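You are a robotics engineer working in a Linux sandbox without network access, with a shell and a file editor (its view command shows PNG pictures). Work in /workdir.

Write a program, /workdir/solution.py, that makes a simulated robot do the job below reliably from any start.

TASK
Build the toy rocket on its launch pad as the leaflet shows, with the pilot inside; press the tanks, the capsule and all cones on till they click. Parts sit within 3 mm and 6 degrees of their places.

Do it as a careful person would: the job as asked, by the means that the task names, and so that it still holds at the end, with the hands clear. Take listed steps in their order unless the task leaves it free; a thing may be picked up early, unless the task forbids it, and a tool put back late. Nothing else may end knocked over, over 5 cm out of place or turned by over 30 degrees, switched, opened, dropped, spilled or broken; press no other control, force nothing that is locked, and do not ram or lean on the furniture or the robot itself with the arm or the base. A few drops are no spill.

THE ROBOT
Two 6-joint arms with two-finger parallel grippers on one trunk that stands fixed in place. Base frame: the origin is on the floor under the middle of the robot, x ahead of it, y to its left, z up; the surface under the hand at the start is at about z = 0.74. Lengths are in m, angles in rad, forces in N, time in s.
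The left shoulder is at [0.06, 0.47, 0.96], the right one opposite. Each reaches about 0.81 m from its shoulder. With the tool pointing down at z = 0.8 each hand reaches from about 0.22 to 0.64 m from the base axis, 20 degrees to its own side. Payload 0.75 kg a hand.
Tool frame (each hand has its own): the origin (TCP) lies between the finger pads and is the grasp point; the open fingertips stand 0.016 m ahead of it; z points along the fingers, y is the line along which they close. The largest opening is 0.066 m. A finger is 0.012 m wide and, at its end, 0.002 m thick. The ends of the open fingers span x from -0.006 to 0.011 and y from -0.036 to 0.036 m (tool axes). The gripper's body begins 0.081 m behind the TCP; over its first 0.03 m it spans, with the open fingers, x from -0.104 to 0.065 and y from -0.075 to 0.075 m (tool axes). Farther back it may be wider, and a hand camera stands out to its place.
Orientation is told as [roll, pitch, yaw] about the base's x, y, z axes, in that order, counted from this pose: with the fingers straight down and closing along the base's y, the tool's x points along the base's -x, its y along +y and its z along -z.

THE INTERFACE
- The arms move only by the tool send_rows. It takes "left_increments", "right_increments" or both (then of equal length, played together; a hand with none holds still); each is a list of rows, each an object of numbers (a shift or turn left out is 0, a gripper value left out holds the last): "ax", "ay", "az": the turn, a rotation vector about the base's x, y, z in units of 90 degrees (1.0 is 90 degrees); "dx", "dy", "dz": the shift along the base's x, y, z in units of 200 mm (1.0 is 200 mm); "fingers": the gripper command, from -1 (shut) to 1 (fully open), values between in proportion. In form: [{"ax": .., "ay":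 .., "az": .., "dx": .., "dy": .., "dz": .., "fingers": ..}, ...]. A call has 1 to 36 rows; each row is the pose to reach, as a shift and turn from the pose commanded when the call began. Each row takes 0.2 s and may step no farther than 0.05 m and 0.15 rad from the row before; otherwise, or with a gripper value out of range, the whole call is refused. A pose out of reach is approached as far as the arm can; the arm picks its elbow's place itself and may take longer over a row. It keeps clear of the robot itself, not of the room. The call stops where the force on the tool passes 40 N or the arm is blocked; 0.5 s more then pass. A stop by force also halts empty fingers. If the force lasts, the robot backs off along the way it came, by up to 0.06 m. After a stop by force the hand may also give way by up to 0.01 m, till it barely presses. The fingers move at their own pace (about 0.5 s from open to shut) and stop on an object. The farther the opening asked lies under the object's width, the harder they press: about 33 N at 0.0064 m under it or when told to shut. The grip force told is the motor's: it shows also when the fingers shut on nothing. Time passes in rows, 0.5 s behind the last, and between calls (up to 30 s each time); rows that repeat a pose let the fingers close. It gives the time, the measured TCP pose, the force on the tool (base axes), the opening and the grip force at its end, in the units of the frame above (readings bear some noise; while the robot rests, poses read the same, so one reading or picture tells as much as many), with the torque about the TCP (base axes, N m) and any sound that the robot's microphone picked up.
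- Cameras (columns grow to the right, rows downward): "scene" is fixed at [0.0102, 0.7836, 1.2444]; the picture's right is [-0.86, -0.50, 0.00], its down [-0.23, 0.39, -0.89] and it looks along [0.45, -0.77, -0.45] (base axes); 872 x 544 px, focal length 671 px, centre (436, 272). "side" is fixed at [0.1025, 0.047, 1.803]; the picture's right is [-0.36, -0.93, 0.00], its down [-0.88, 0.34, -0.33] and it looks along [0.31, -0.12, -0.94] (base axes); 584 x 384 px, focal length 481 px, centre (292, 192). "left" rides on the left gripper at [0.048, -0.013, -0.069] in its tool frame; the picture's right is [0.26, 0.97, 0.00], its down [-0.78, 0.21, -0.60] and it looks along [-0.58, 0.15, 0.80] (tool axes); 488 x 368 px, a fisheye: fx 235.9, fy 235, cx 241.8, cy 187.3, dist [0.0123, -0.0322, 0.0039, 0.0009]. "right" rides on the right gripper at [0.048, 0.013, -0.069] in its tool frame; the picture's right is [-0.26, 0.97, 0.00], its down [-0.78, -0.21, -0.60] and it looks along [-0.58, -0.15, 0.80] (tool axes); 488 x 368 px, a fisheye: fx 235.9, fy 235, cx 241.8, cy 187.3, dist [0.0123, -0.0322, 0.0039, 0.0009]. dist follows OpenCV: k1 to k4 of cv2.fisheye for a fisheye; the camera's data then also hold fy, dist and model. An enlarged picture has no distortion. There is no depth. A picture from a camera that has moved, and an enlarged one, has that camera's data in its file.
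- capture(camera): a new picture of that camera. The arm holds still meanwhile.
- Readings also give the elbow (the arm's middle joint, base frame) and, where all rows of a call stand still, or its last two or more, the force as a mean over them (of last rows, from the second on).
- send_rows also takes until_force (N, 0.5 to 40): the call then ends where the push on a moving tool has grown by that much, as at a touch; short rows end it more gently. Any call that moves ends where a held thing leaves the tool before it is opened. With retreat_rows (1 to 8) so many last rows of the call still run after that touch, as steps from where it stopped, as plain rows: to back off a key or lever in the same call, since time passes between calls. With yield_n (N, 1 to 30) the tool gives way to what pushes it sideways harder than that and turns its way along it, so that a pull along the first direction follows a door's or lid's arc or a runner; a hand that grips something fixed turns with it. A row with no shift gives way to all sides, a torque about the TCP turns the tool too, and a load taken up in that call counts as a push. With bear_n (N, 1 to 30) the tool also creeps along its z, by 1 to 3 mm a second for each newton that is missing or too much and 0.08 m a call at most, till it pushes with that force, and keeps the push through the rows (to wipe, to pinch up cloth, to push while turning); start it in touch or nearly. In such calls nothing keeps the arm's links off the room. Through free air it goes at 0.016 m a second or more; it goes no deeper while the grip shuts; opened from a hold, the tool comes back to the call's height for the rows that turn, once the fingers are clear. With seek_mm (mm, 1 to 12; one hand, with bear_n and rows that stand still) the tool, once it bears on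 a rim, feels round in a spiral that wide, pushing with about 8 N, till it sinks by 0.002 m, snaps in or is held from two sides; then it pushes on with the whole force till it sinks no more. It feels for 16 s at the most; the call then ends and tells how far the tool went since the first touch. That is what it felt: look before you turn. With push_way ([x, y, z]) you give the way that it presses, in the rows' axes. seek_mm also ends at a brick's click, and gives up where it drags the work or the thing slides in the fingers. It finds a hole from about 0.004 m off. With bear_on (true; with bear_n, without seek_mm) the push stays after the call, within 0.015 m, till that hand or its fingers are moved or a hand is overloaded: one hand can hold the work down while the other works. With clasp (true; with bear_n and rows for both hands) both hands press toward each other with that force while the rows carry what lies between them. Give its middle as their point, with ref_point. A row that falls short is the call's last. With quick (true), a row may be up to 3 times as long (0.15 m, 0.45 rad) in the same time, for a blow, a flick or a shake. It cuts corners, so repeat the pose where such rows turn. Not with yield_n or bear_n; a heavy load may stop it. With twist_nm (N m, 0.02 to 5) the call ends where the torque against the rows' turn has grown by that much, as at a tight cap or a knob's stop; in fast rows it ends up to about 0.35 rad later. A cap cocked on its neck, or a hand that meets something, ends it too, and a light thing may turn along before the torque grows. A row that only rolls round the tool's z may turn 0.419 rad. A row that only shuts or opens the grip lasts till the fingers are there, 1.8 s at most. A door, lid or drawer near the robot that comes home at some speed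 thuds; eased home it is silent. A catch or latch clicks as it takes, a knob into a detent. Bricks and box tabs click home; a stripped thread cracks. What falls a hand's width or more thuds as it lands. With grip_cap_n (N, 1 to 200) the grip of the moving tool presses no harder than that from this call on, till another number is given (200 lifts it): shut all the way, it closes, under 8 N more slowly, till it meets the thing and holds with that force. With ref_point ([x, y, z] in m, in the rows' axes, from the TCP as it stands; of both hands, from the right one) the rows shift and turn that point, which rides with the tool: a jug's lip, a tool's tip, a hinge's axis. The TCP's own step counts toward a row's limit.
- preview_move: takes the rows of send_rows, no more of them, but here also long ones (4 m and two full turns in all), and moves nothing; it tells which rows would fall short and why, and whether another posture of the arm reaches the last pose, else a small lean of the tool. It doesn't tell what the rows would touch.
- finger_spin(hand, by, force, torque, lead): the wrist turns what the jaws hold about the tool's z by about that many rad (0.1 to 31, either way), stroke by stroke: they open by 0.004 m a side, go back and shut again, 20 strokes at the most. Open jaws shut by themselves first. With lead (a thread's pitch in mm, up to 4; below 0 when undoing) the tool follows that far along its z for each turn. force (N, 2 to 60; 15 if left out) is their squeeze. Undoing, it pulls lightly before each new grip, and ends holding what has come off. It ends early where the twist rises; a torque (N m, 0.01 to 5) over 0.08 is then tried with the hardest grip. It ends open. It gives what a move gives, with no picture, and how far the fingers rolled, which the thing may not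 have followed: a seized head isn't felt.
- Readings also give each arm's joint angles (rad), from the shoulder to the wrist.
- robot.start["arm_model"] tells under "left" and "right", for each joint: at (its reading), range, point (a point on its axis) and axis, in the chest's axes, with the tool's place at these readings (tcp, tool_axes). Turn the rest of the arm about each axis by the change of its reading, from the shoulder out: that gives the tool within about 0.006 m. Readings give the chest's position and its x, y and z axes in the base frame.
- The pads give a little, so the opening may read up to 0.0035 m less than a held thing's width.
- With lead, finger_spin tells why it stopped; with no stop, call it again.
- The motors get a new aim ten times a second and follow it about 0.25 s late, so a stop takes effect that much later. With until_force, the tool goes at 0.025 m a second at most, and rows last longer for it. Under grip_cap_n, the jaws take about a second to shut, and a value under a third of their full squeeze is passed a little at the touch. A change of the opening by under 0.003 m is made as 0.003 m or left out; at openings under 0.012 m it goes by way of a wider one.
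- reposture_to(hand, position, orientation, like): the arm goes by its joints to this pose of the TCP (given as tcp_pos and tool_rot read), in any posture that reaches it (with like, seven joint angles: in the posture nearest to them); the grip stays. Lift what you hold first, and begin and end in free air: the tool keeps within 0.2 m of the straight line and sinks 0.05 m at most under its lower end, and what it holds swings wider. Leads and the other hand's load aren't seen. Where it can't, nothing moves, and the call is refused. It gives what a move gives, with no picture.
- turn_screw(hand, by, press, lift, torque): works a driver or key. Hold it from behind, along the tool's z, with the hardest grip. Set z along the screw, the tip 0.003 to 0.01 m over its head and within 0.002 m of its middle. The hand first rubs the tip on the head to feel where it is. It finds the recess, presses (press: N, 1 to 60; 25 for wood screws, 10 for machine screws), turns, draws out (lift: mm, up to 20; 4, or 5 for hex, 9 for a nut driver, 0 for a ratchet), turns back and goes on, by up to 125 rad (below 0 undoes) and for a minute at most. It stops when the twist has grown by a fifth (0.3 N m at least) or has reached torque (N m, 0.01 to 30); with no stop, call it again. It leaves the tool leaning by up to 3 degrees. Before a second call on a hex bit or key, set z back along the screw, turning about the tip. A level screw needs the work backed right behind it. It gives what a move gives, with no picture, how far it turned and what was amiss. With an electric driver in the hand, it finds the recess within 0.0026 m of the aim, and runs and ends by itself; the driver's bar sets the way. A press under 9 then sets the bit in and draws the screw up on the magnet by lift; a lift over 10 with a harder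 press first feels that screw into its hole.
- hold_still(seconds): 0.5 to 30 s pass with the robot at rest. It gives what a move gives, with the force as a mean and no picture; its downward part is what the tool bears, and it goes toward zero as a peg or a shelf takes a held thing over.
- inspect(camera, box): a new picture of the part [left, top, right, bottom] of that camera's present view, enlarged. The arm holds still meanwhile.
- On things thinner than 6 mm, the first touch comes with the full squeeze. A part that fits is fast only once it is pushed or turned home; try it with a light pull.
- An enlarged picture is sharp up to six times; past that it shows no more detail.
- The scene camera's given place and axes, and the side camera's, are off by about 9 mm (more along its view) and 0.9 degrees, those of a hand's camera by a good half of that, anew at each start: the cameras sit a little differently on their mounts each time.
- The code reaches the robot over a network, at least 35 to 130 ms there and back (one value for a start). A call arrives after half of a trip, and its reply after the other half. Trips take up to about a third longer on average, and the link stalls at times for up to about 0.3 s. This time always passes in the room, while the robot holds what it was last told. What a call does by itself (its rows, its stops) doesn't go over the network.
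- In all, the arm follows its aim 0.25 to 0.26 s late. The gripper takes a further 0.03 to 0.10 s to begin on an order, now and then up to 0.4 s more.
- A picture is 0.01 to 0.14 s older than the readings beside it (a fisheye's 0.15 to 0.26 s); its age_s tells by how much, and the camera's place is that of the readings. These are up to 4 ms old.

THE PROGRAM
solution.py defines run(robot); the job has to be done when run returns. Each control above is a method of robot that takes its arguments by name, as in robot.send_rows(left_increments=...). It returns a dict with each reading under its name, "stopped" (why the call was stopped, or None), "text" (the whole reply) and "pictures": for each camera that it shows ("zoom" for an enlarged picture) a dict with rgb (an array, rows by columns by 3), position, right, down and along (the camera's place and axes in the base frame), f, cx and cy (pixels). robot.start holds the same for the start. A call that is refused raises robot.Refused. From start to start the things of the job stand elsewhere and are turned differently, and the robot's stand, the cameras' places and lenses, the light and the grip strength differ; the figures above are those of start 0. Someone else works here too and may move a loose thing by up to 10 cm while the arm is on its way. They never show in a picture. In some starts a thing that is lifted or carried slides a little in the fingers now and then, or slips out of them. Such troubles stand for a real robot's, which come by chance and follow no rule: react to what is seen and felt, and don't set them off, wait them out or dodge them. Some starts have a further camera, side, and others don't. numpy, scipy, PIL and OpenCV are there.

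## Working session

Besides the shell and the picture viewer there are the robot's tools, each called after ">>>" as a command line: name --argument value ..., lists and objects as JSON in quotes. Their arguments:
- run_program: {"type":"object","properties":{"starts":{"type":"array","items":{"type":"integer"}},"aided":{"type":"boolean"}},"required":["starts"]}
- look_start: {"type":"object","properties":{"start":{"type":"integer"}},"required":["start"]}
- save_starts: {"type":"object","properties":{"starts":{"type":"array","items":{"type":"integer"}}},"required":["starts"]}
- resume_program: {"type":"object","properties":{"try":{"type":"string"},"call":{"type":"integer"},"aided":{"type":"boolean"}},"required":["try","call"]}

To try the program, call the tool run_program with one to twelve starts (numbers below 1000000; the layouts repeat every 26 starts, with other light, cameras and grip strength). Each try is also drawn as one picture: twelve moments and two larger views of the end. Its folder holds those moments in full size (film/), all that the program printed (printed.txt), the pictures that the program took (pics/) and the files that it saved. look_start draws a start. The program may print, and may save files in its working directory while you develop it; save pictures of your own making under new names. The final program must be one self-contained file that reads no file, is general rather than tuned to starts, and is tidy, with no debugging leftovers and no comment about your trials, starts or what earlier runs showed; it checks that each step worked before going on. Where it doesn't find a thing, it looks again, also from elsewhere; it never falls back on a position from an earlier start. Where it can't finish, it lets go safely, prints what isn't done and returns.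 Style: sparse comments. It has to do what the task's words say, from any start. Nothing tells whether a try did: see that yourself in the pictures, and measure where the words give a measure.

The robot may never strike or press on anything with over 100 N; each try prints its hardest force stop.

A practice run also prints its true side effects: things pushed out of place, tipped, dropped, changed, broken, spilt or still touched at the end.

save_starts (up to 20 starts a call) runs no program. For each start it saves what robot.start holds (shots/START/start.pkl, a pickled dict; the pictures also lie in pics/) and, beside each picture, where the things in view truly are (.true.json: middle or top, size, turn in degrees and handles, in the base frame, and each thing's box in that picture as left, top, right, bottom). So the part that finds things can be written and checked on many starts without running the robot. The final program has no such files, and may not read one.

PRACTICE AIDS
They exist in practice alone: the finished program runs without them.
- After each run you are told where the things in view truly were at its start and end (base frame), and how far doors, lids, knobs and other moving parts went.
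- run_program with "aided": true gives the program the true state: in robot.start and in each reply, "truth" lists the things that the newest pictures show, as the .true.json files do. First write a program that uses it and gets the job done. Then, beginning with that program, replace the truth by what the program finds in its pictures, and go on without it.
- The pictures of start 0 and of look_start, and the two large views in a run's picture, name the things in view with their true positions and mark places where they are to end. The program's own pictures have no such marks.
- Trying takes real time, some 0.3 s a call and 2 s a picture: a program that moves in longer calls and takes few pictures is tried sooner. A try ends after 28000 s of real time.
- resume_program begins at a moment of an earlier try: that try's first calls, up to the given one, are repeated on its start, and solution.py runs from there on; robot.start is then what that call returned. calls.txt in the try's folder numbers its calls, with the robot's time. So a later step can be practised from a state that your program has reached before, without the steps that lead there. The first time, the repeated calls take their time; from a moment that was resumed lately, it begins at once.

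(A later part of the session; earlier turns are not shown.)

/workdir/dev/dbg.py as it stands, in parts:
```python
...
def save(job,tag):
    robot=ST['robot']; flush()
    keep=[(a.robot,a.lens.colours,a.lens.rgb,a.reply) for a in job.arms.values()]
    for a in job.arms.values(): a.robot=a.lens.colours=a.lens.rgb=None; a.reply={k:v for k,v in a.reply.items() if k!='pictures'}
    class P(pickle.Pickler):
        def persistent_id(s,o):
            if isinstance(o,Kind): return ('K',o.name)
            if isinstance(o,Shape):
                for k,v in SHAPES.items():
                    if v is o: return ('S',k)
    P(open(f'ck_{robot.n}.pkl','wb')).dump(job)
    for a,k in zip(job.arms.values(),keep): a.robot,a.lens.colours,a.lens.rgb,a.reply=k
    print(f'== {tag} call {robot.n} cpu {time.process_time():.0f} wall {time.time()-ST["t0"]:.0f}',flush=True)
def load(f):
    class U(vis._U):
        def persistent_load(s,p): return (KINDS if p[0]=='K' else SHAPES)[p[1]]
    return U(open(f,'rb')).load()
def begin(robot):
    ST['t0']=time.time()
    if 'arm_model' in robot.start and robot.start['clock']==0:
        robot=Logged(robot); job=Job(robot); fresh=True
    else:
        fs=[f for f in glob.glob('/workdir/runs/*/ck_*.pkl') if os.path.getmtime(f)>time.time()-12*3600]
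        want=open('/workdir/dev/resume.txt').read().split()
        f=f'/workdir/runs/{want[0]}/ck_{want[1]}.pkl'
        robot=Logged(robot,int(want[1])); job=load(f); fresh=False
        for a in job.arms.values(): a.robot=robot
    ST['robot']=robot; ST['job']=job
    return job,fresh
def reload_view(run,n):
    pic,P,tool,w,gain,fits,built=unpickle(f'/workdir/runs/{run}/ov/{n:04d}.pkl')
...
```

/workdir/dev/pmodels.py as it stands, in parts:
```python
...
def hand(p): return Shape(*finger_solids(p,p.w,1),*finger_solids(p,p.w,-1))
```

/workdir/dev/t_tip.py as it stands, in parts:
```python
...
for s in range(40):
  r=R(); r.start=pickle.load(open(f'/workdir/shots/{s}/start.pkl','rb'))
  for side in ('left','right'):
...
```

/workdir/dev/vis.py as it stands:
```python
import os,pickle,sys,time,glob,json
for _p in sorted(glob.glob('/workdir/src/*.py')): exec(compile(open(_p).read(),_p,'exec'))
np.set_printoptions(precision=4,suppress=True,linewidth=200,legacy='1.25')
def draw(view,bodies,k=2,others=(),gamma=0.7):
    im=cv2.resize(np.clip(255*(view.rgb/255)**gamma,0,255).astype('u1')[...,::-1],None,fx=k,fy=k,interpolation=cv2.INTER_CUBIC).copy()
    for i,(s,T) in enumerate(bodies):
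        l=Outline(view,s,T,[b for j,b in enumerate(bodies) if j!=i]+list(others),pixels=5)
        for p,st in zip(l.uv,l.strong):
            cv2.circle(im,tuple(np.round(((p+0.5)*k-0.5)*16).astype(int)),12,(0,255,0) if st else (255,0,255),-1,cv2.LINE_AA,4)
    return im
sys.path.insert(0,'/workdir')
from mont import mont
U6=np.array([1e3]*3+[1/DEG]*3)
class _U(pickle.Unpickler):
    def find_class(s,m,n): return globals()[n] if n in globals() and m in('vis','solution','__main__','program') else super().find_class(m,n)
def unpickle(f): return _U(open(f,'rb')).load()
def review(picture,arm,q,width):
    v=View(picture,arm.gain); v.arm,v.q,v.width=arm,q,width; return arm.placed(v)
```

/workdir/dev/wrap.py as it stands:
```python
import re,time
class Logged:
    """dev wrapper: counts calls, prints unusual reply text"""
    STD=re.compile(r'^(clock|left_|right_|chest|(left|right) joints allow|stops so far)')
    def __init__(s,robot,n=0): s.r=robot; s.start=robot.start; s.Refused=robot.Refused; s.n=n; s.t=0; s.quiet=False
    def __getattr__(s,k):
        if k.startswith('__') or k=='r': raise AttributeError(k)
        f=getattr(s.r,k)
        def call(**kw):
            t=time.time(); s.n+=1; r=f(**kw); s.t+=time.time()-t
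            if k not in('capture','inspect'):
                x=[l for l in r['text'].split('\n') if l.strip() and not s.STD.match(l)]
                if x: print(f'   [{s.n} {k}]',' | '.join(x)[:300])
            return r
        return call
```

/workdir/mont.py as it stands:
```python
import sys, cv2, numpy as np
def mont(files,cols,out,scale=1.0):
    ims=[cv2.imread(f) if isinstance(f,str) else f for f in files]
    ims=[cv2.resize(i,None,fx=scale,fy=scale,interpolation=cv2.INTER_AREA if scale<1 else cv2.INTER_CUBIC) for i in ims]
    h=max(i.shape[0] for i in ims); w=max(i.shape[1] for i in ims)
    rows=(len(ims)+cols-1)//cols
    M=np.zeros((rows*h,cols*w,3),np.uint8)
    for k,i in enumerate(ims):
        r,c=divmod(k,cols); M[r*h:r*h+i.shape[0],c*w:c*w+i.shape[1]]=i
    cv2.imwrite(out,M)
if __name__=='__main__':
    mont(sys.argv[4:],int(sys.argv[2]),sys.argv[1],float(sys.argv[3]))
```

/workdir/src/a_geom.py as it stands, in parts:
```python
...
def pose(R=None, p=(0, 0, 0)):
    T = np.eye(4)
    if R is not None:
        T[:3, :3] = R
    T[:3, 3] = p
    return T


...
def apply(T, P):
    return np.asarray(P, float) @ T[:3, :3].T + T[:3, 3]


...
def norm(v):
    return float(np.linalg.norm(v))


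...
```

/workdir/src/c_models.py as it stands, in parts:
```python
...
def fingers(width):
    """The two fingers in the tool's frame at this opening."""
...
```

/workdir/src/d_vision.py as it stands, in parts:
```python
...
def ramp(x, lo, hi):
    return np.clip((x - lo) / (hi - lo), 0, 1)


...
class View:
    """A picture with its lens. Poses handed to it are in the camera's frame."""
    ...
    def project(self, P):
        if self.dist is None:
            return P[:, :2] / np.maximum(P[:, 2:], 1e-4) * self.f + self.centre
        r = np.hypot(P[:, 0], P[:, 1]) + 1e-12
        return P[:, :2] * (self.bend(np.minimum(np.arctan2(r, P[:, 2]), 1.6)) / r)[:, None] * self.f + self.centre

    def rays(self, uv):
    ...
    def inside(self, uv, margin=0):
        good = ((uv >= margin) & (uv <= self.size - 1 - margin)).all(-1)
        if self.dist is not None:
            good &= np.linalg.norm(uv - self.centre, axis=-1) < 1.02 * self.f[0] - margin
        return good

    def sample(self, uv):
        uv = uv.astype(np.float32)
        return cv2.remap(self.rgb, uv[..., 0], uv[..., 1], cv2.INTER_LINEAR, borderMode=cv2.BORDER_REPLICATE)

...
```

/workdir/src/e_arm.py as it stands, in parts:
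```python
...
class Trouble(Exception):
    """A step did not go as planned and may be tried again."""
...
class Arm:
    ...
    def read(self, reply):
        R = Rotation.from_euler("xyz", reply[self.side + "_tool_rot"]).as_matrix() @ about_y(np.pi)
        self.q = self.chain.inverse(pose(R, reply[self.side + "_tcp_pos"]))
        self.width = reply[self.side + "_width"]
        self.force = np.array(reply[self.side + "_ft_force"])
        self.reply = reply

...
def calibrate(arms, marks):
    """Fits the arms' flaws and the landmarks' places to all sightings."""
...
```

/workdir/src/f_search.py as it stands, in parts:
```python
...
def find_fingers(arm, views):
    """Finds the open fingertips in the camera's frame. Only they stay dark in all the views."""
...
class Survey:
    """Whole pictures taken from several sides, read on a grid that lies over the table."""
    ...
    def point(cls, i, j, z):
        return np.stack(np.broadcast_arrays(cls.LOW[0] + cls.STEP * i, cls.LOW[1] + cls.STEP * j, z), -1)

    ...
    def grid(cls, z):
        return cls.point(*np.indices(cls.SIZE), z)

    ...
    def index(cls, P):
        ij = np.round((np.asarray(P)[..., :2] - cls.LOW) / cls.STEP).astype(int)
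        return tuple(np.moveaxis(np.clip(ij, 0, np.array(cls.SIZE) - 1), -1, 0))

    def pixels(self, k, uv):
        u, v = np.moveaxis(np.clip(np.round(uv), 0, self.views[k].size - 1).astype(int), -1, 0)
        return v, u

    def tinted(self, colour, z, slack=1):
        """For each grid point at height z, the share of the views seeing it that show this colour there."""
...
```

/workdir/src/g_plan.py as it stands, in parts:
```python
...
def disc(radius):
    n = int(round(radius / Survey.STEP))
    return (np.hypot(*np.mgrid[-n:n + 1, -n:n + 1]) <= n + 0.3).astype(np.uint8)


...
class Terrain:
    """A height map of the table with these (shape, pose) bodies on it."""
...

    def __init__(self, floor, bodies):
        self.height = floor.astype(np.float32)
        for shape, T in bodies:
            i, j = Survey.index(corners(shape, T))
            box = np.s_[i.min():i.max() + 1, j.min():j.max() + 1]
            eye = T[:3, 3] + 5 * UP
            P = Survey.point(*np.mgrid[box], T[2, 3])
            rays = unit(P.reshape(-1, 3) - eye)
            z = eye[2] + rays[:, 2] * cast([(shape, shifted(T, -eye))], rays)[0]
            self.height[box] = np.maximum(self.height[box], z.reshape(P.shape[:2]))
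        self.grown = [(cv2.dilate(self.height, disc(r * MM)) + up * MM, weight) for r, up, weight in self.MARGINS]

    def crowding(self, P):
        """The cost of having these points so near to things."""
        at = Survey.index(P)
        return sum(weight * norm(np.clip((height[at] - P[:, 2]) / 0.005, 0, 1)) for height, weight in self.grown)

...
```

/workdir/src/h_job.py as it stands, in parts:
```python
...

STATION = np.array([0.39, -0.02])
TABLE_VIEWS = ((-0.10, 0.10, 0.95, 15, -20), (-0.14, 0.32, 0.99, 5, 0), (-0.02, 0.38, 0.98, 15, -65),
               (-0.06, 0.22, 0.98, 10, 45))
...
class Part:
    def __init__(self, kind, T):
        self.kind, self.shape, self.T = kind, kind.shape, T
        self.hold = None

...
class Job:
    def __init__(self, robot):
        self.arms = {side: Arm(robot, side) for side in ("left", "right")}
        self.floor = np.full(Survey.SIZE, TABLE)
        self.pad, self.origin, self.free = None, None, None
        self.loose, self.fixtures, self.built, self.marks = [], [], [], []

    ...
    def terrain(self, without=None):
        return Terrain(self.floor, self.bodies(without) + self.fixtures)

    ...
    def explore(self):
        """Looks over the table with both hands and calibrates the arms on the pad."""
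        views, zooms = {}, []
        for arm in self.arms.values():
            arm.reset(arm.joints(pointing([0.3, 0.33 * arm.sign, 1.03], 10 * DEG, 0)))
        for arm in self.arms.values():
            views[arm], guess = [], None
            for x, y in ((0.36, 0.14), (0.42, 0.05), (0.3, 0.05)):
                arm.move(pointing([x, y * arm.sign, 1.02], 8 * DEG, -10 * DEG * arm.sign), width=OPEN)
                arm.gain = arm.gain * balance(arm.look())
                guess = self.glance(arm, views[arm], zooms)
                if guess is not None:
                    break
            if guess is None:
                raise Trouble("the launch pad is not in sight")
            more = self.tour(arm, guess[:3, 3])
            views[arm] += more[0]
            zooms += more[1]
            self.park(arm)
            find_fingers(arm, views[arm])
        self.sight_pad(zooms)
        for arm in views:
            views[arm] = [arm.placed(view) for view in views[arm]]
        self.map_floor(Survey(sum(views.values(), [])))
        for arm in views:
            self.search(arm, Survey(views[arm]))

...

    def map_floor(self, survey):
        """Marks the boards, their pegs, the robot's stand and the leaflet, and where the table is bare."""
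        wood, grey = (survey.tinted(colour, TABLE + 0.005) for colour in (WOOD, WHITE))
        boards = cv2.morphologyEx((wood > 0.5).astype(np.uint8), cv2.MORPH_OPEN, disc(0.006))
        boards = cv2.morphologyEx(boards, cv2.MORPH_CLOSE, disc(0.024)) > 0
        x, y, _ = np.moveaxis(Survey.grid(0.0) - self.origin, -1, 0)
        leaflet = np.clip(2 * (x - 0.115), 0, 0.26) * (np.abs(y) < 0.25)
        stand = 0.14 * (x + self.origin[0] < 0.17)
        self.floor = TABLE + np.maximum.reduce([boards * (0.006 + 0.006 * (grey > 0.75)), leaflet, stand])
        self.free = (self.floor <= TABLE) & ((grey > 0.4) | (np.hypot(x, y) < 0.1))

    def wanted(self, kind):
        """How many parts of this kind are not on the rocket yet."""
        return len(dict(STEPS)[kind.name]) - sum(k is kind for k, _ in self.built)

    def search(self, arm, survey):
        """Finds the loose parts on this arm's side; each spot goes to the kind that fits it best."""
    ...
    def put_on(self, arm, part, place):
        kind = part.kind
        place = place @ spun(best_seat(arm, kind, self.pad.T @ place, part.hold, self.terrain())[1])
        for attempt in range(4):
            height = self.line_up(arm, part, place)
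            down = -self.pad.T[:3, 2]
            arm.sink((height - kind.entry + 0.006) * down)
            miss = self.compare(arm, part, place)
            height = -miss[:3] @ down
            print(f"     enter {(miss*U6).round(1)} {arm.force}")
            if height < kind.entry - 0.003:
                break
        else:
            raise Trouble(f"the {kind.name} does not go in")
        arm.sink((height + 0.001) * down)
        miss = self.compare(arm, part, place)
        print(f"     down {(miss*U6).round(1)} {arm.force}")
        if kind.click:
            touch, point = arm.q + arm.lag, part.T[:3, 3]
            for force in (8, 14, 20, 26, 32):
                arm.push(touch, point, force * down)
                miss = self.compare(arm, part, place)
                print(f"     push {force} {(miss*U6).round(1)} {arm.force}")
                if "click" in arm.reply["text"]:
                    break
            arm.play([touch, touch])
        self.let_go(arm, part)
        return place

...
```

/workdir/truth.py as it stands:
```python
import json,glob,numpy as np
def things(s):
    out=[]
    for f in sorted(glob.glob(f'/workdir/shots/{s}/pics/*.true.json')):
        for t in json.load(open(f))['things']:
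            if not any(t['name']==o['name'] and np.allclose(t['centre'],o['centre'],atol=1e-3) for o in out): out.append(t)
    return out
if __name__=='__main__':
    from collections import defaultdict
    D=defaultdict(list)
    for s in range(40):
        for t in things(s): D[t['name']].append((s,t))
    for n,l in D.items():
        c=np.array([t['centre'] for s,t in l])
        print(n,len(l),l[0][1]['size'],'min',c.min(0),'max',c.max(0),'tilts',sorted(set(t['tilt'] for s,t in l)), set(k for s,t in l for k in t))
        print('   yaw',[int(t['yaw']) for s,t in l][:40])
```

View /workdir/v/a.png

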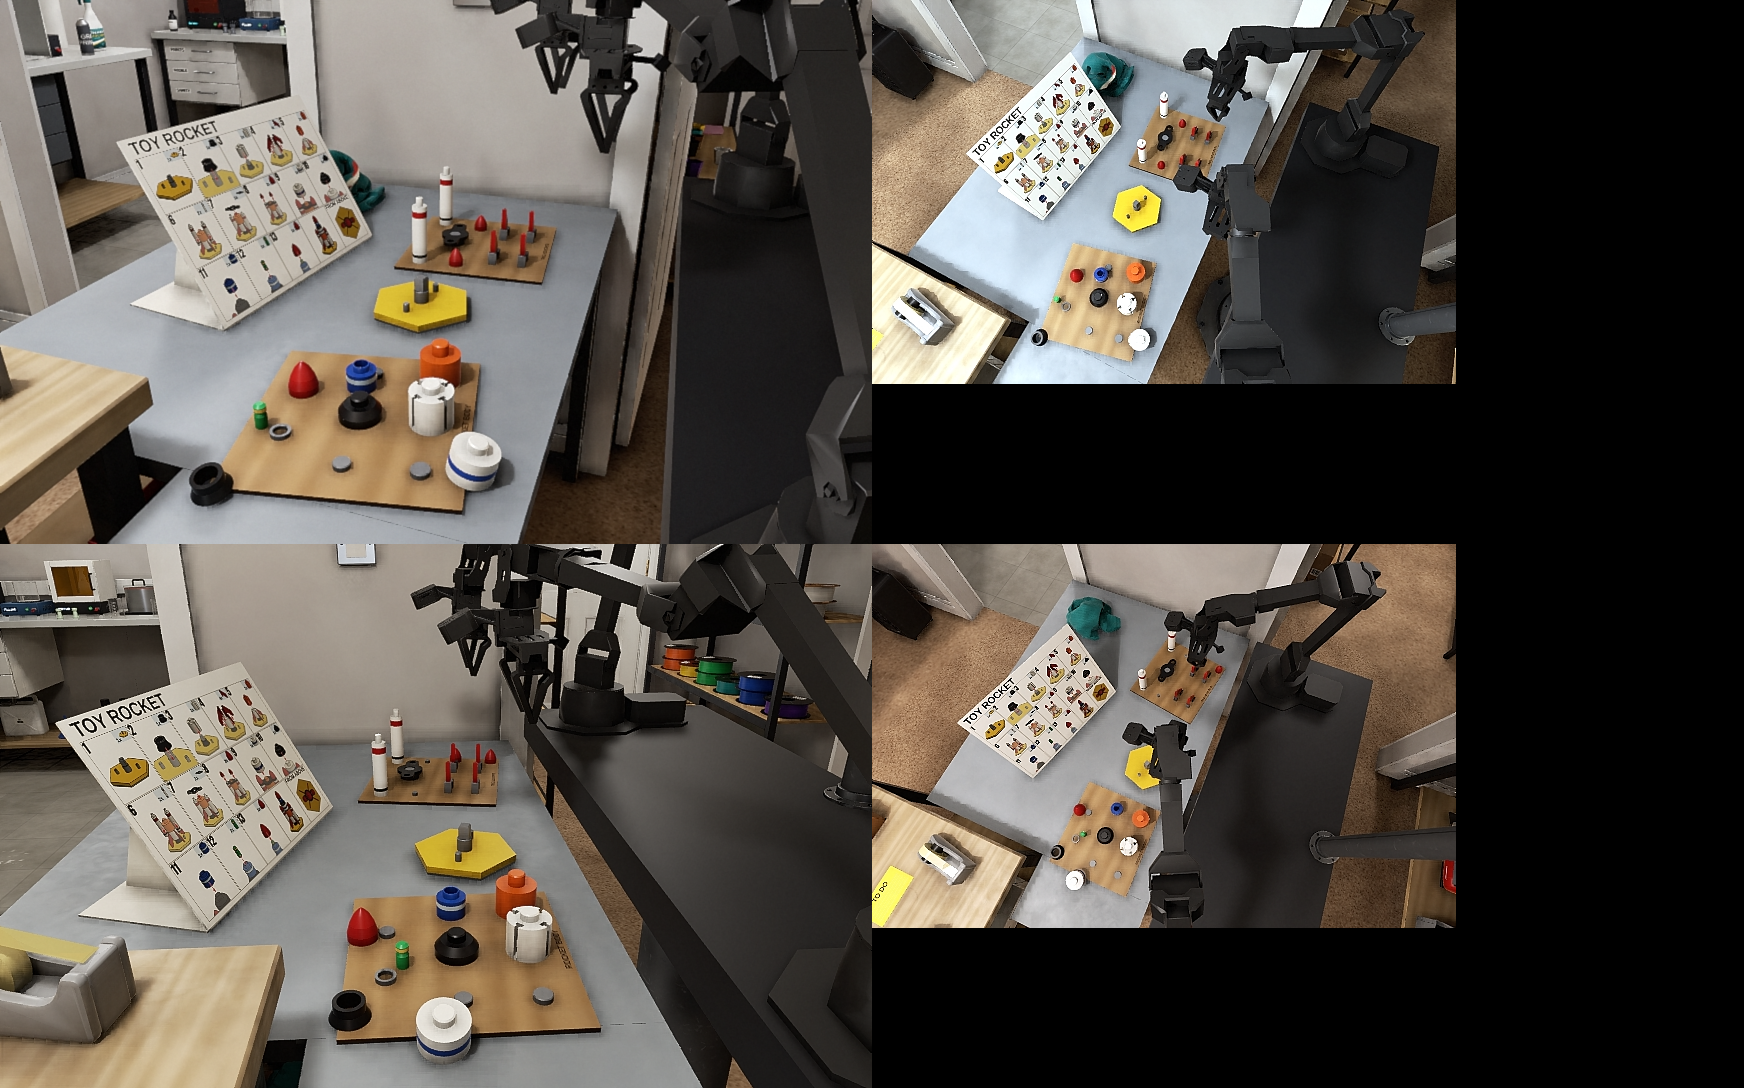

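```bash
cd /workdir/dev; cat > t_bench.py <<'E'
from vis import *
from truth import things
def cam(s,c):
    d=pickle.load(open(f'/workdir/shots/{s}/start.pkl','rb'))['pictures'][c]; v=View(d); v.pose=v.told; v.C=inv(v.pose); return v
def tri(s,a,b):
    A,B=cam(s,'scene'),cam(s,'side'); M=0;y=0
    for v,uv in((A,a),(B,b)):
        r=v.pose[:3,:3]@v.rays([uv])[0]; P=np.eye(3)-np.outer(r,r); M=M+P; y=y+P@v.pose[:3,3]
    return np.linalg.solve(M,y)
if __name__=='__main__':
  for s,a,b in((9,(149,378),(136,324)),(11,(279,402),(152,319)),(9,(182,468),(157,323)),(11,(306,495),(171,323))):
    p=tri(s,a,b); pad=[t for t in things(s) if t['name']=='launch pad'][0]['centre']; print(s,p,p-pad)
  ims=[]
  for s in range(26):
    v=cam(s,'side'); pad=np.array([t for t in things(s) if t['name']=='launch pad'][0]['centre'])
    x,y=np.meshgrid(np.arange(.4,-.2,-.003),np.arange(.6,-.0,-.003),indexing='ij')
    P=np.stack([x+pad[0],y+pad[1],x*0+.9],-1).reshape(-1,3)
    uv=v.project(apply(v.C,P)).reshape(*x.shape,2); c=v.sample(uv); c[~v.inside(uv)]=0
    im=np.clip(c,0,255).astype('u1')[...,::-1].copy()
    for k in range(0,200,33): im[k,::3]=im[::3,k]=(255,0,0)
    for t in things(s):
        d=np.array(t['centre'])-pad
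        cv2.circle(im,(int((.6-d[1])/.003),int((.4-d[0])/.003)),3,(0,0,255),-1)
    cv2.putText(im,str(s),(5,20),0,.7,(0,255,255),2); ims.append(im)
  mont(ims,7,'/workdir/v/a.png')
E
python t_bench.py
```

```text
9 [0.6643 0.4167 0.8646] [0.1193 0.4527 0.0966]
11 [0.5643 0.3605 0.8624] [0.1953 0.4015 0.0944]
9 [0.662  0.4006 0.7461] [ 0.117   0.4366 -0.0219]
11 [0.5449 0.366  0.7639] [ 0.1759  0.407  -0.0041]
```

View /workdir/v/a.png

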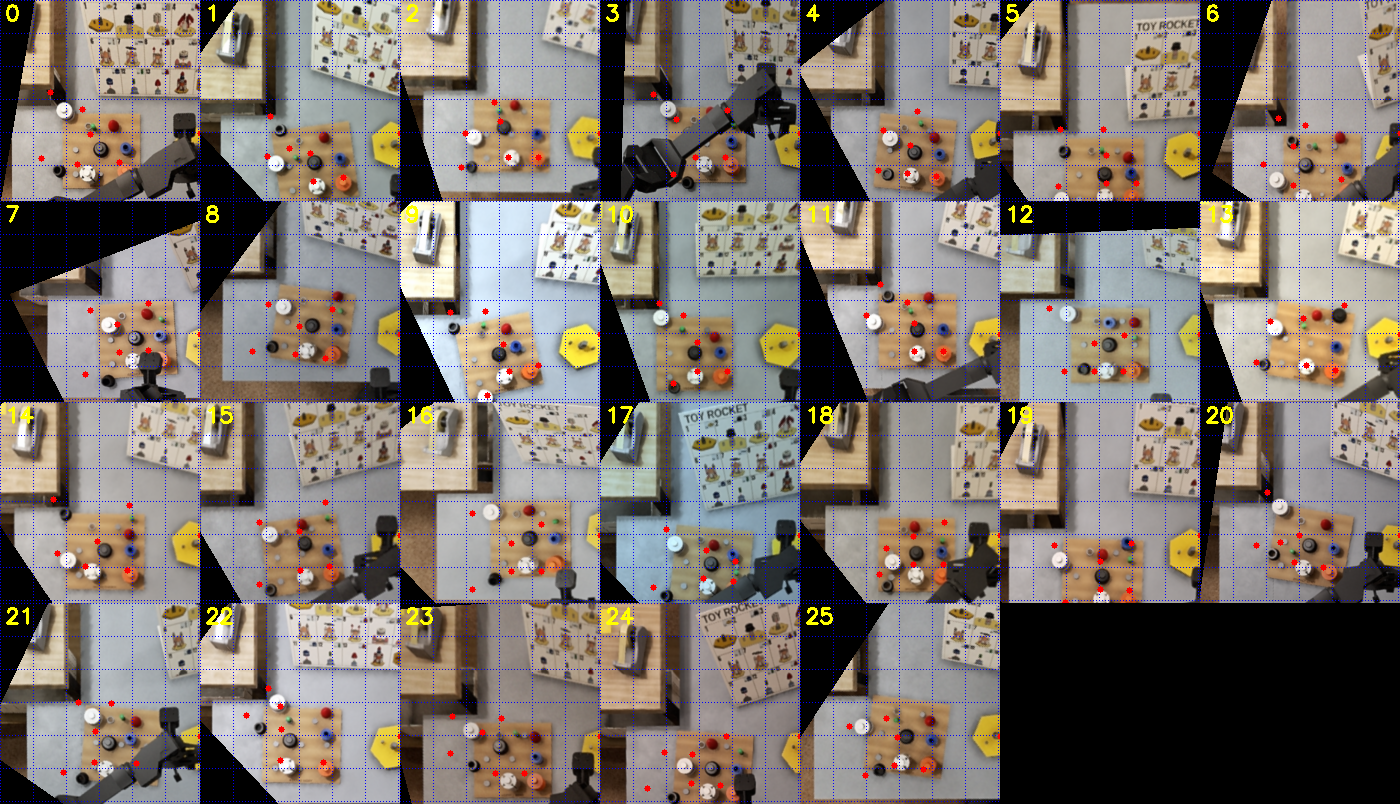

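```bash
cd /workdir/dev; cat > t_mos2.py <<'E'
from vis import *
from t_bench import cam
ims=[]
def load12(S):
  arms,vs,mark=unpickle(f'/workdir/runs/012_start{S}/log.pkl')
  for k,arm in enumerate(arms):
    arm.flaws[6:12]=0; find_fingers(arm,[review(*v) for v in vs[5*k:5*k+5]])
  calibrate(arms,[mark]); return arms,[review(*v) for v in vs],mark
if __name__=='__main__':
 for S in (5,3,24,12):
  arms,views,mark=load12(S)
  for v in views[:5]:
    im=np.clip(v.rgb,0,255).astype('u1')[...,::-1].copy(); ims.append(im)
 mont(ims,5,'/workdir/v/a.png',0.65)
 ims=[]
 for s in (2,9,10,11,5):
    v=cam(s,'side')
    x,y=np.meshgrid(np.arange(1.1,.1,-.004),np.arange(.8,-.9,-.004),indexing='ij')
    P=np.stack([x,y,x*0+.74],-1).reshape(-1,3)
    uv=v.project(apply(v.C,P)).reshape(*x.shape,2); c=v.sample(uv); c[~v.inside(uv)]=0
    im=np.clip(c,0,255).astype('u1')[...,::-1].copy()
    im[::25,::3]=im[::3,::25]=(255,0,0); ims.append(im)
 mont(ims,3,'/workdir/v/b.png',1.2)
E
python t_mos2.py
```

```text
(no output)
```

View /workdir/v/a.png

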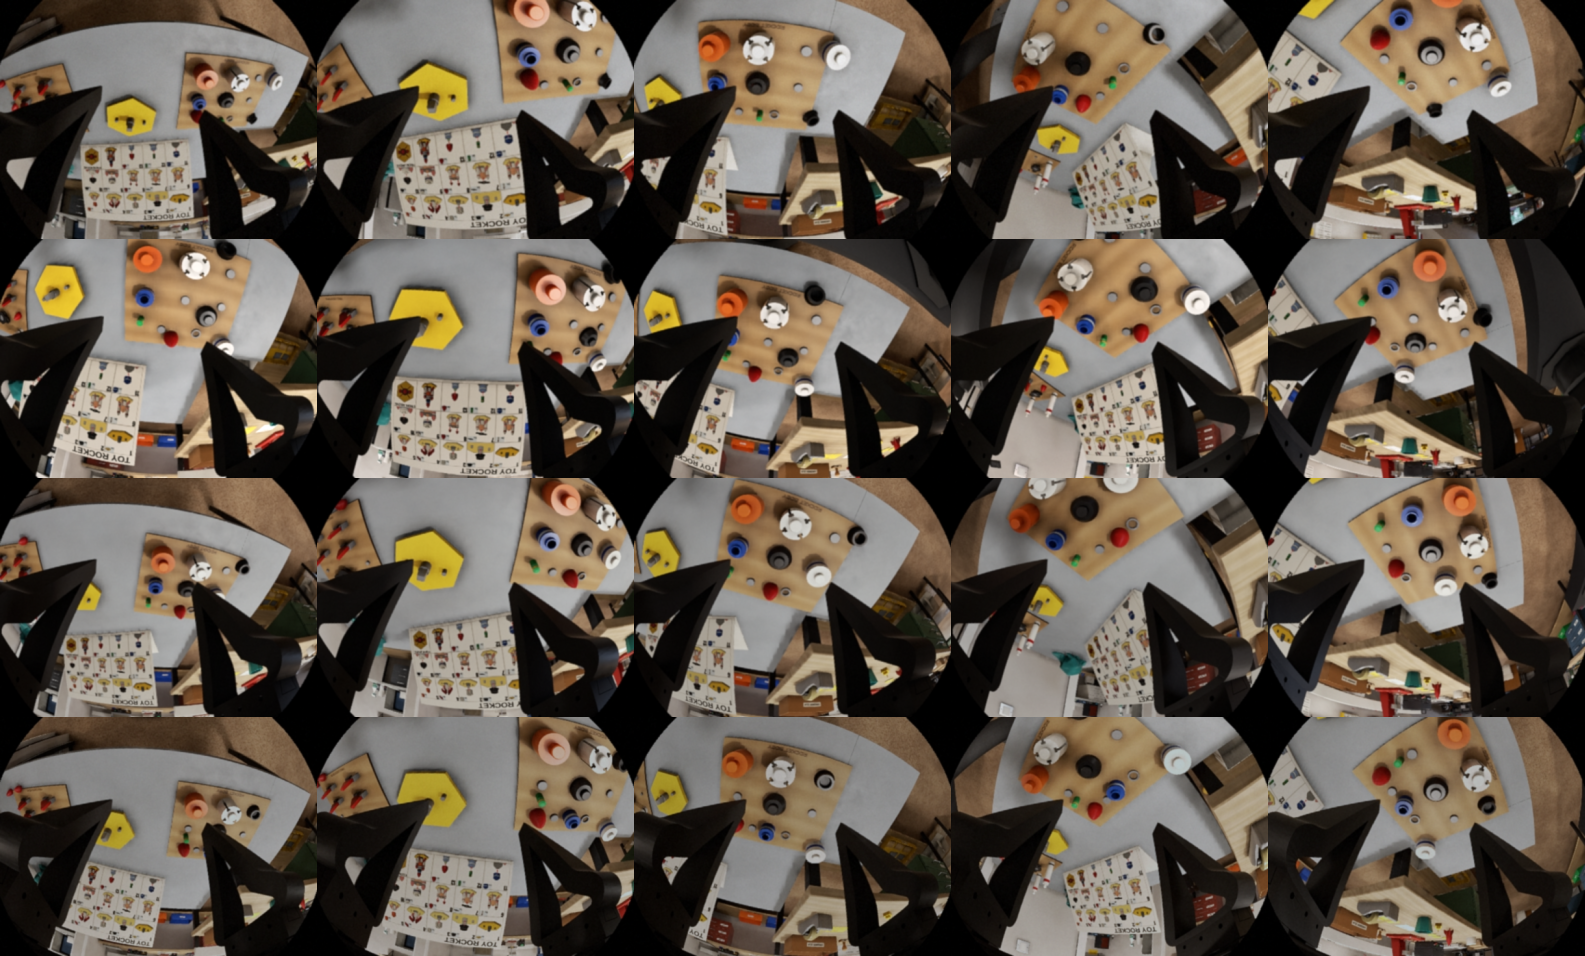

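View /workdir/v/b.png

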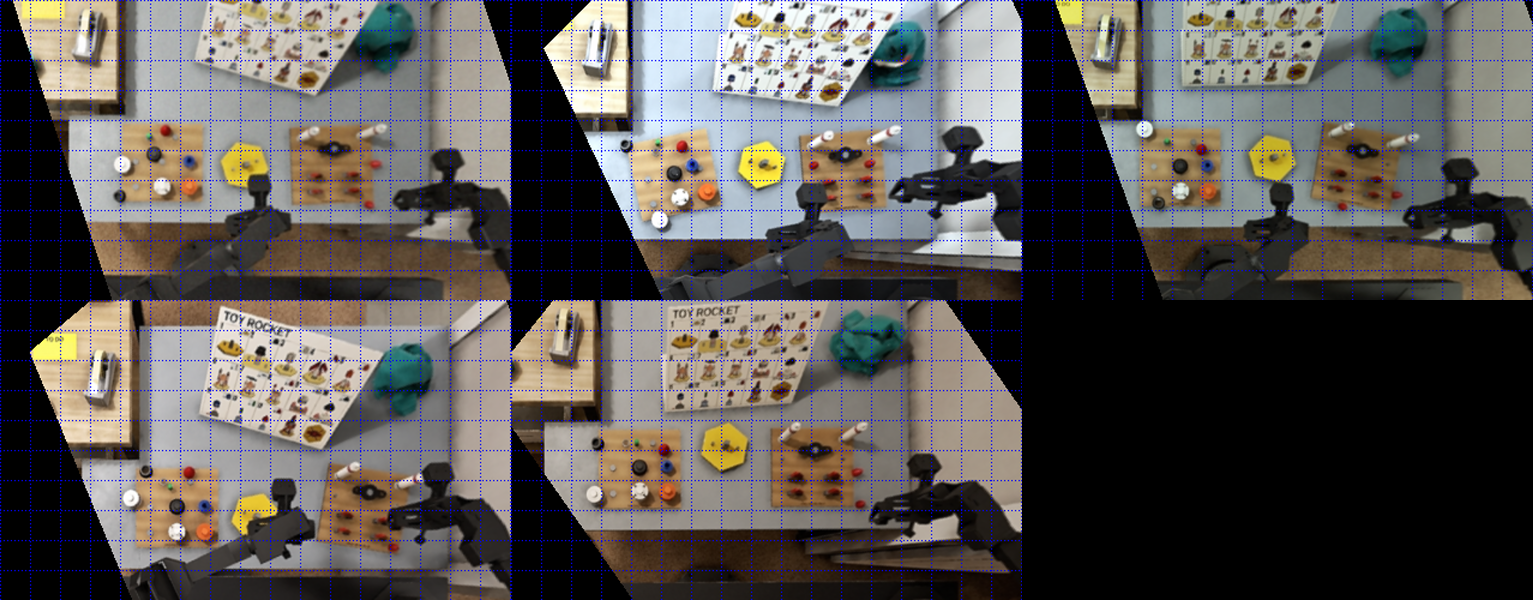

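```bash
cd /workdir/dev; cat > t_bench2.py <<'E'
from vis import *
from t_bench import cam
from t_mos2 import load12
v=cam(9,'scene')
for z in (0.8646,0.84,0.83,0.82): print(z,v.project(apply(v.C,np.array([[0.6643,0.4167,z]]))))
ims=[]; L={}
for S in (5,3,24,12,11,14,19,30):
    arms,views,mark=load12(S); L[S]=(views,mark.T)
    s=Survey(views[:5]); P=s.grid(0.835); i0,j0=s.index(mark.T[:3,3]+[-0.05,0.25,0]); P=P[i0:i0+130,j0:j0+100]
    row=[]
    for k,v in enumerate(s.views):
        uv=v.project(apply(v.C,P.reshape(-1,3))); at=s.pixels(k,uv)
        c=(v.rgb[at]*s.clear[k][at][:,None]).reshape(*P.shape)[::-1,::-1]
        row.append(np.clip(c,0,255).astype('u1')[...,::-1])
    ims.append(np.hstack(row))
pickle.dump({S:([(v.picture,v.arm.gain,v.pose,v.hand[1],v.width) for v in vs],T) for S,(vs,T) in L.items()},open('tours.pkl','wb'))
mont(ims,2,'/workdir/v/a.png',1.5)
E
python t_bench2.py
```

```text
0.8646 [[154.1035 378.9709]]
0.84 [[158.3843 400.7542]]
0.83 [[160.0875 409.4209]]
0.82 [[161.7699 417.9817]]
```

View /workdir/v/a.png

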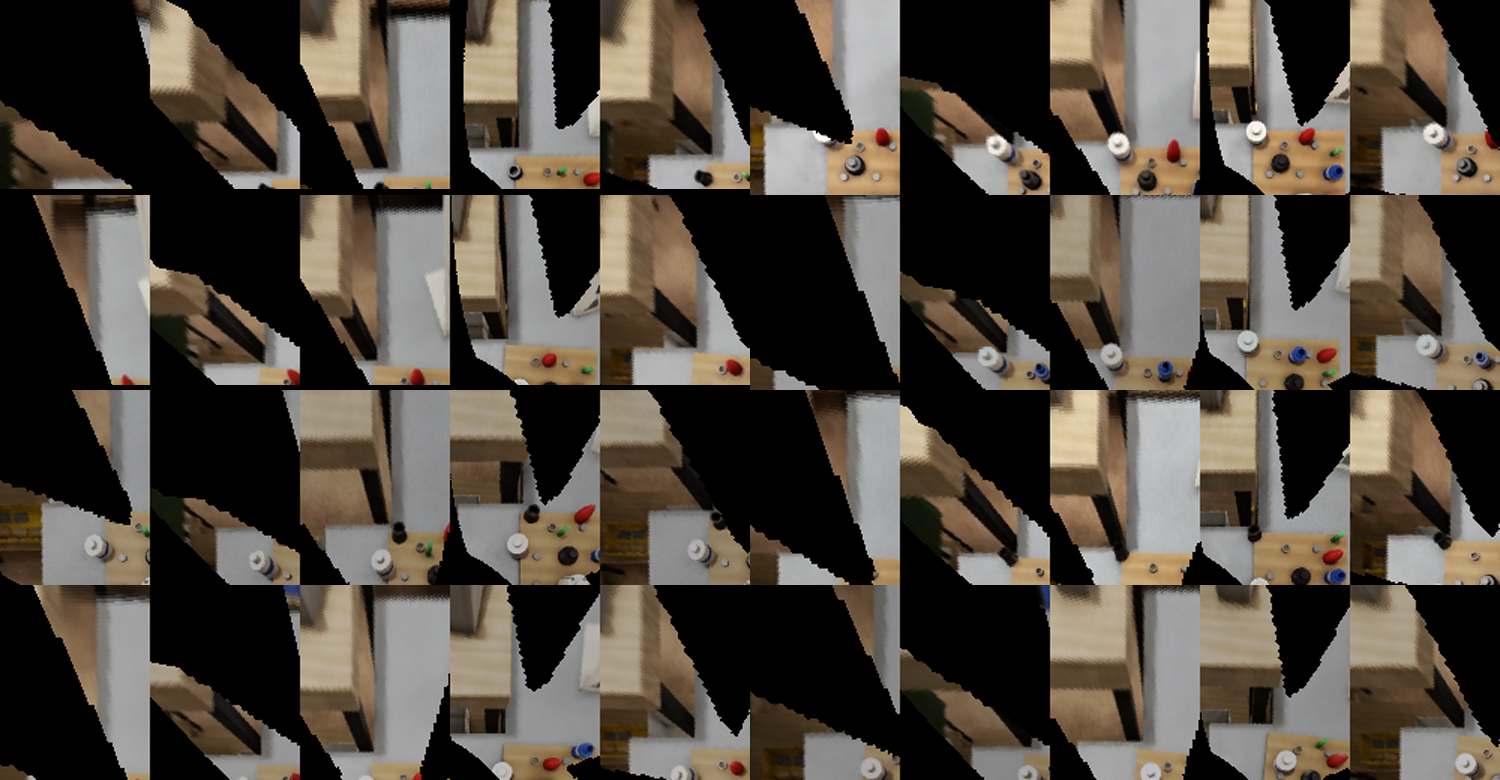

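```bash
cd /workdir/dev; cat > t_bench3.py <<'E'
from vis import *
def tours():
    out={}
    for S,(vs,T) in unpickle('/workdir/dev/tours.pkl').items():
        l=[]
        for pic,g,P,tool,w in vs:
            v=View(pic,g); v.pose=P; v.C=inv(P); v.hand=(fingers(w),tool); l.append(v)
        out[S]=(l,T)
    return out
def corner(m,origin):
    K=np.zeros((81,81),np.float32); K[34:,34:]=-1; K[40:,40:]=1; K[46:,46:]=0
    sc=cv2.filter2D((m-0.5).astype('f4'),-1,K/np.abs(K).sum())
    x,y,_=np.moveaxis(Survey.grid(0.0)-origin,-1,0)
    sc[(np.abs(x-0.12)>0.15)|(np.abs(y-0.43)>0.12)]=-1
    i,j=np.unravel_index(sc.argmax(),sc.shape); return Survey.point(i-.5,j-.5,0)[:2],sc.max()
if __name__=='__main__':
  ims=[]
  for S,(views,T) in tours().items():
    s=Survey(views[:5]); g=s.tinted(WHITE,TABLE)
    for v in s.views:
        rgb=v.rgb; top,low=rgb.max(2),rgb.min(2); sat=(top-low)/(top+10); hue=cv2.cvtColor(rgb,cv2.COLOR_RGB2HSV)[...,0]
        v.colours[...,0]=ramp(np.abs(hue-43),14,7)*ramp(sat,.1,.18)*ramp(top,90,130)
    p=s.tinted(0,0.863)
    a,b=corner(1-g,T[:3,3]),corner(p,T[:3,3]); print(S,a,b,b[0]-a[0])
    i0,j0=s.index(T[:3,3]+[-0.1,0.2,0])
    im=np.hstack([m[i0:i0+140,j0:j0+120][::-1,::-1] for m in(g,p)]); ims.append(cv2.cvtColor((im*255).astype('u1'),cv2.COLOR_GRAY2BGR))
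  mont(ims,4,'/workdir/v/a.png',1.4)
E
python t_bench3.py
```

```text
5 (array([0.7065, 0.4965]), 0.40085924) (array([0.7065, 0.4995]), 0.354643) [0.    0.003]
3 (array([0.5535, 0.3435]), 0.34331852) (array([0.5535, 0.3495]), 0.35308424) [0.    0.006]
24 (array([0.7065, 0.3975]), 0.36491987) (array([0.7065, 0.4035]), 0.37294105) [0.    0.006]
12 (array([0.7155, 0.4395]), 0.36357263) (array([0.7155, 0.4455]), 0.35463628) [0.    0.006]
11 (array([0.5685, 0.3405]), 0.35961422) (array([0.5595, 0.3495]), 0.32500175) [-0.009  0.009]
14 (array([0.7125, 0.3885]), 0.31584865) (array([0.7065, 0.3945]), 0.34169167) [-0.006  0.006]
19 (array([0.6705, 0.3915]), 0.3077717) (array([0.6705, 0.3975]), 0.35949177) [0.    0.006]
30 (array([0.6225, 0.3855]), 0.3863346) (array([0.6195, 0.3885]), 0.39247254) [-0.003  0.003]
```

View /workdir/v/a.png

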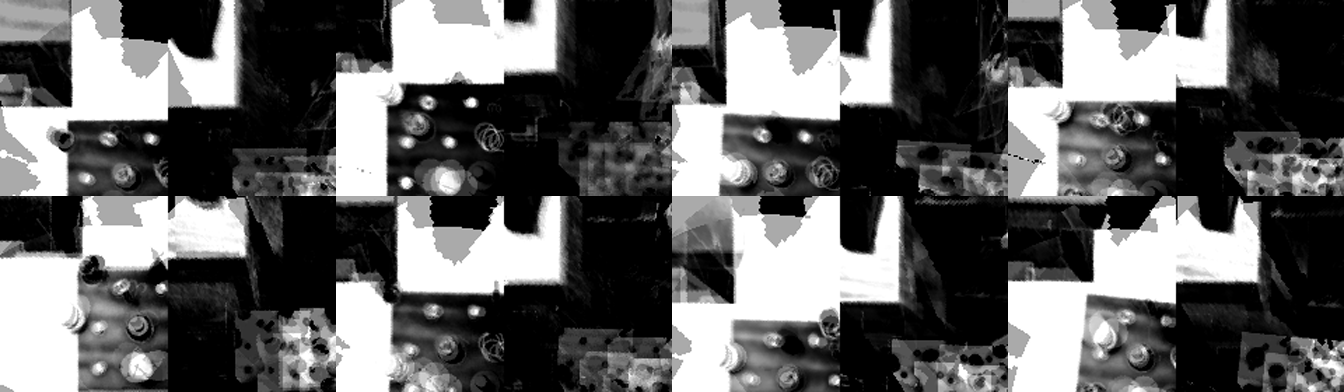

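```bash
cd /workdir; python - <<'E'
s=open('src/h_job.py').read()
old=s[s.index("    def map_floor"):s.index("    def wanted")]
new='''    def map_floor(self, survey):
        """Marks the boards, their pegs, the leaflet and the furniture, and where the table is bare."""
        wood, grey = (survey.tinted(colour, TABLE + 0.005) for colour in (WOOD, WHITE))
        boards = cv2.morphologyEx((wood > 0.5).astype(np.uint8), cv2.MORPH_OPEN, disc(0.006))
        boards = cv2.morphologyEx(boards, cv2.MORPH_CLOSE, disc(0.024)) > 0
        X, Y, _ = np.moveaxis(Survey.grid(0.0), -1, 0)
        x, y = X - self.origin[0], Y - self.origin[1]
        notch = find_notch(grey, (np.abs(x - 0.12) < 0.15) & (np.abs(y - 0.43) < 0.12))
        bench = BENCH_HEIGHT * ((X > notch[0] - 0.006) & (Y > notch[1] - 0.003))
        leaflet = np.clip(2 * (x - 0.115), 0, 0.26) * (np.abs(y) < 0.25)
        pegs = boards * (0.006 + 0.006 * (grey > 0.75))
        self.floor = TABLE + np.maximum.reduce([pegs, leaflet, bench, STAND_HEIGHT * (X < 0.17)])
        self.wall = notch[1] - TABLE_LENGTH
        self.free = (self.floor <= TABLE) & ((grey > 0.4) | (np.hypot(x, y) < 0.1))

'''
s=s.replace(old,new)
s=s.replace("STATION = np.array([0.39, -0.02])","STATION = np.array([0.39, -0.02])\nBENCH_HEIGHT, STAND_HEIGHT, TABLE_LENGTH = 0.125, 0.14, 1.02")
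s=s.replace("self.floor = np.full(Survey.SIZE, TABLE)","self.floor, self.wall = np.full(Survey.SIZE, TABLE), -np.inf")
s=s.replace("Terrain(self.floor, self.bodies","Terrain(self.floor, self.wall, self.bodies")
s=s.replace('if "click" in arm.reply["text"]:','if "snap" in arm.reply["text"]:')
open('src/h_job.py','w').write(s)
s=open('src/g_plan.py').read()
s=s.replace('''    def __init__(self, floor, bodies):
        self.height = floor.astype(np.float32)''','''    def __init__(self, floor, wall, bodies):
        self.height, self.wall = floor.astype(np.float32), wall''')
s=s.replace('''        return sum(weight * norm(np.clip((height[at] - P[:, 2]) / 0.005, 0, 1)) for height, weight in self.grown)''','''        cost = sum(weight * norm(np.clip((height[at] - P[:, 2]) / 0.005, 0, 1)) for height, weight in self.grown)
        return cost + (max(self.wall + 0.04 - P[:, 1].min(), 0) / 0.005) ** 2''')
open('src/g_plan.py','w').write(s)
s=open('src/f_search.py').read()
s+='''

def find_notch(grey, region):
    """The corner of the cut-out at the table's far left, in which a higher bench stands."""
    template = np.zeros((81, 81), np.float32)
    template[34:, 34:], template[40:, 40:], template[46:, 46:] = 1, -1, 0
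    score = cv2.filter2D(np.float32(grey - 0.5), -1, template / np.abs(template).sum()) * region
    if score.max() < 0.15:
        raise Trouble("the table's far left corner does not show")
    return Survey.point(*np.unravel_index(score.argmax(), score.shape), 0.0)[:2] - Survey.STEP / 2
'''
open('src/f_search.py','w').write(s)
s=open('dev/dbg.py').read()
s=s.replace("        for a in job.arms.values(): a.robot=robot\n","""        for a in job.arms.values(): a.robot=robot
        if not hasattr(job,'wall'):
            X,Y,_=np.moveaxis(Survey.grid(0.0),-1,0); job.floor[(X>.5475)&(Y>.3405)]=TABLE+.125; job.wall=.3435-1.02
""")
open('dev/dbg.py','w').write(s)
E
echo "022_start3 450" > dev/resume.txt; sed -n '226,229p' runs/022_start3/calls.txt; wc -l runs/022_start3/calls.txt
```

```text
226 377.6 s inspect
227 380.2 s send_rows
228 380.3 s inspect
229 382.6 s send_rows
456 runs/022_start3/calls.txt
```

>>> resume_program --try "022_start3" --call 450

```text
start 3: the program ran to its end; ended at 660 s after 1 calls; force stops 1, the hardest at 42 N; side effects: none; picture: runs/023_start3/film.png
truly, at the start (base frame, m): launch pad middle [0.394, -0.096, 0.768], turned -73.0 degrees; engine bell middle [0.27, 0.284, 0.755], turned 154.0 degrees; tail section middle [0.322, 0.217, 0.773], turned -90.0 degrees; rocket fin middle [0.334, -0.291, 0.777], turned -107.0 degrees; rocket fin middle [0.298, -0.406, 0.777], turned -107.0 degrees; rocket fin middle [0.383, -0.307, 0.777], turned -107.0 degrees; rocket fin middle [0.347, -0.421, 0.777], turned -107.0 degrees; side booster middle [0.517, -0.308, 0.805], turned -107.0 degrees; side booster middle [0.457, -0.499, 0.805], turned -107.0 degrees; booster yoke middle [0.447, -0.391, 0.763],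 turned -107.0 degrees; toy pilot middle [0.464, 0.122, 0.762], turned 157.0 degrees; fuel tank middle [0.322, 0.129, 0.774], turned -90.0 degrees; booster cone middle [0.454, -0.289, 0.761], turned -107.0 degrees; booster cone middle [0.368, -0.49, 0.761], turned 138.0 degrees; oxygen tank middle [0.511, 0.342, 0.767], turned -12.0 degrees; adapter cone middle [0.436, 0.274, 0.761], turned -16.0 degrees
truly, at the end (base frame, m): launch pad middle [0.389, -0.031, 0.768], turned 149.0 degrees; engine bell middle [0.39, -0.032, 0.766], turned 152.0 degrees; tail section middle [0.389, -0.032, 0.803], turned 149.0 degrees; rocket fin middle [0.275, -0.098, 0.743], turned 43.0 degrees; rocket fin middle [0.38, 0.005, 0.788], turned 104.0 degrees; rocket fin middle [0.426, -0.023, 0.788], turned 14.0 degrees; rocket fin middle [0.398, -0.069, 0.788], turned -76.0 degrees; side booster middle [0.512, -0.307, 0.805], turned -107.0 degrees; side booster middle [0.454, -0.498, 0.805], turned -107.0 degrees; booster yoke middle [0.443, -0.39, 0.763], turned -107.0 degrees; toy pilot middle [0.46, 0.123, 0.762], turned 156.0 degrees; fuel tank middle [0.389, -0.032, 0.848], turned -150.0 degrees; booster cone middle [0.449, -0.288, 0.761], turned -107.0 degrees; booster cone middle [0.364, -0.49, 0.761], turned 138.0 degrees; oxygen tank middle [0.511, 0.343, 0.767], turned -13.0 degrees; adapter cone middle [0.435, 0.276, 0.761], turned -16.0 degrees
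   [451 send_rows] right hand out of reach, approached as far as the arm can: row 1 (row 1: the arm is stretched; short by 0.01 m and 0.017 rad)
 File "/workdir/src/h_job.py", line 384, in add
    arm = self.use(kind.side)
  File "/workdir/src/h_job.py", line 67, in use
    self.park(self.arms["left" if side == "right" else "right"])
    ~~~~~~~~~^^^^^^^^^^^^^^^^^^^^^^^^^^^^^^^^^^^^^^^^^^^^^^^^^^^
  File "/workdir/src/h_job.py", line 63, in park
    arm.move(*self.over(arm, home), home, width=OPEN)
    ~~~~~~~~^^^^^^^^^^^^^^^^^^^^^^^^^^^^^^^^^^^^^^^^^
  File "/workdir/src/e_arm.py", line 164, in move
    self.play(self.route(poses), width)
    ~~~~~~~~~^^^^^^^^^^^^^^^^^^^^^^^^^^
  File "/workdir/src/e_arm.py", line 139, in play
    raise Trouble(f"the {self.side} arm does not get there")
vis.Trouble: the right arm does not get there
```

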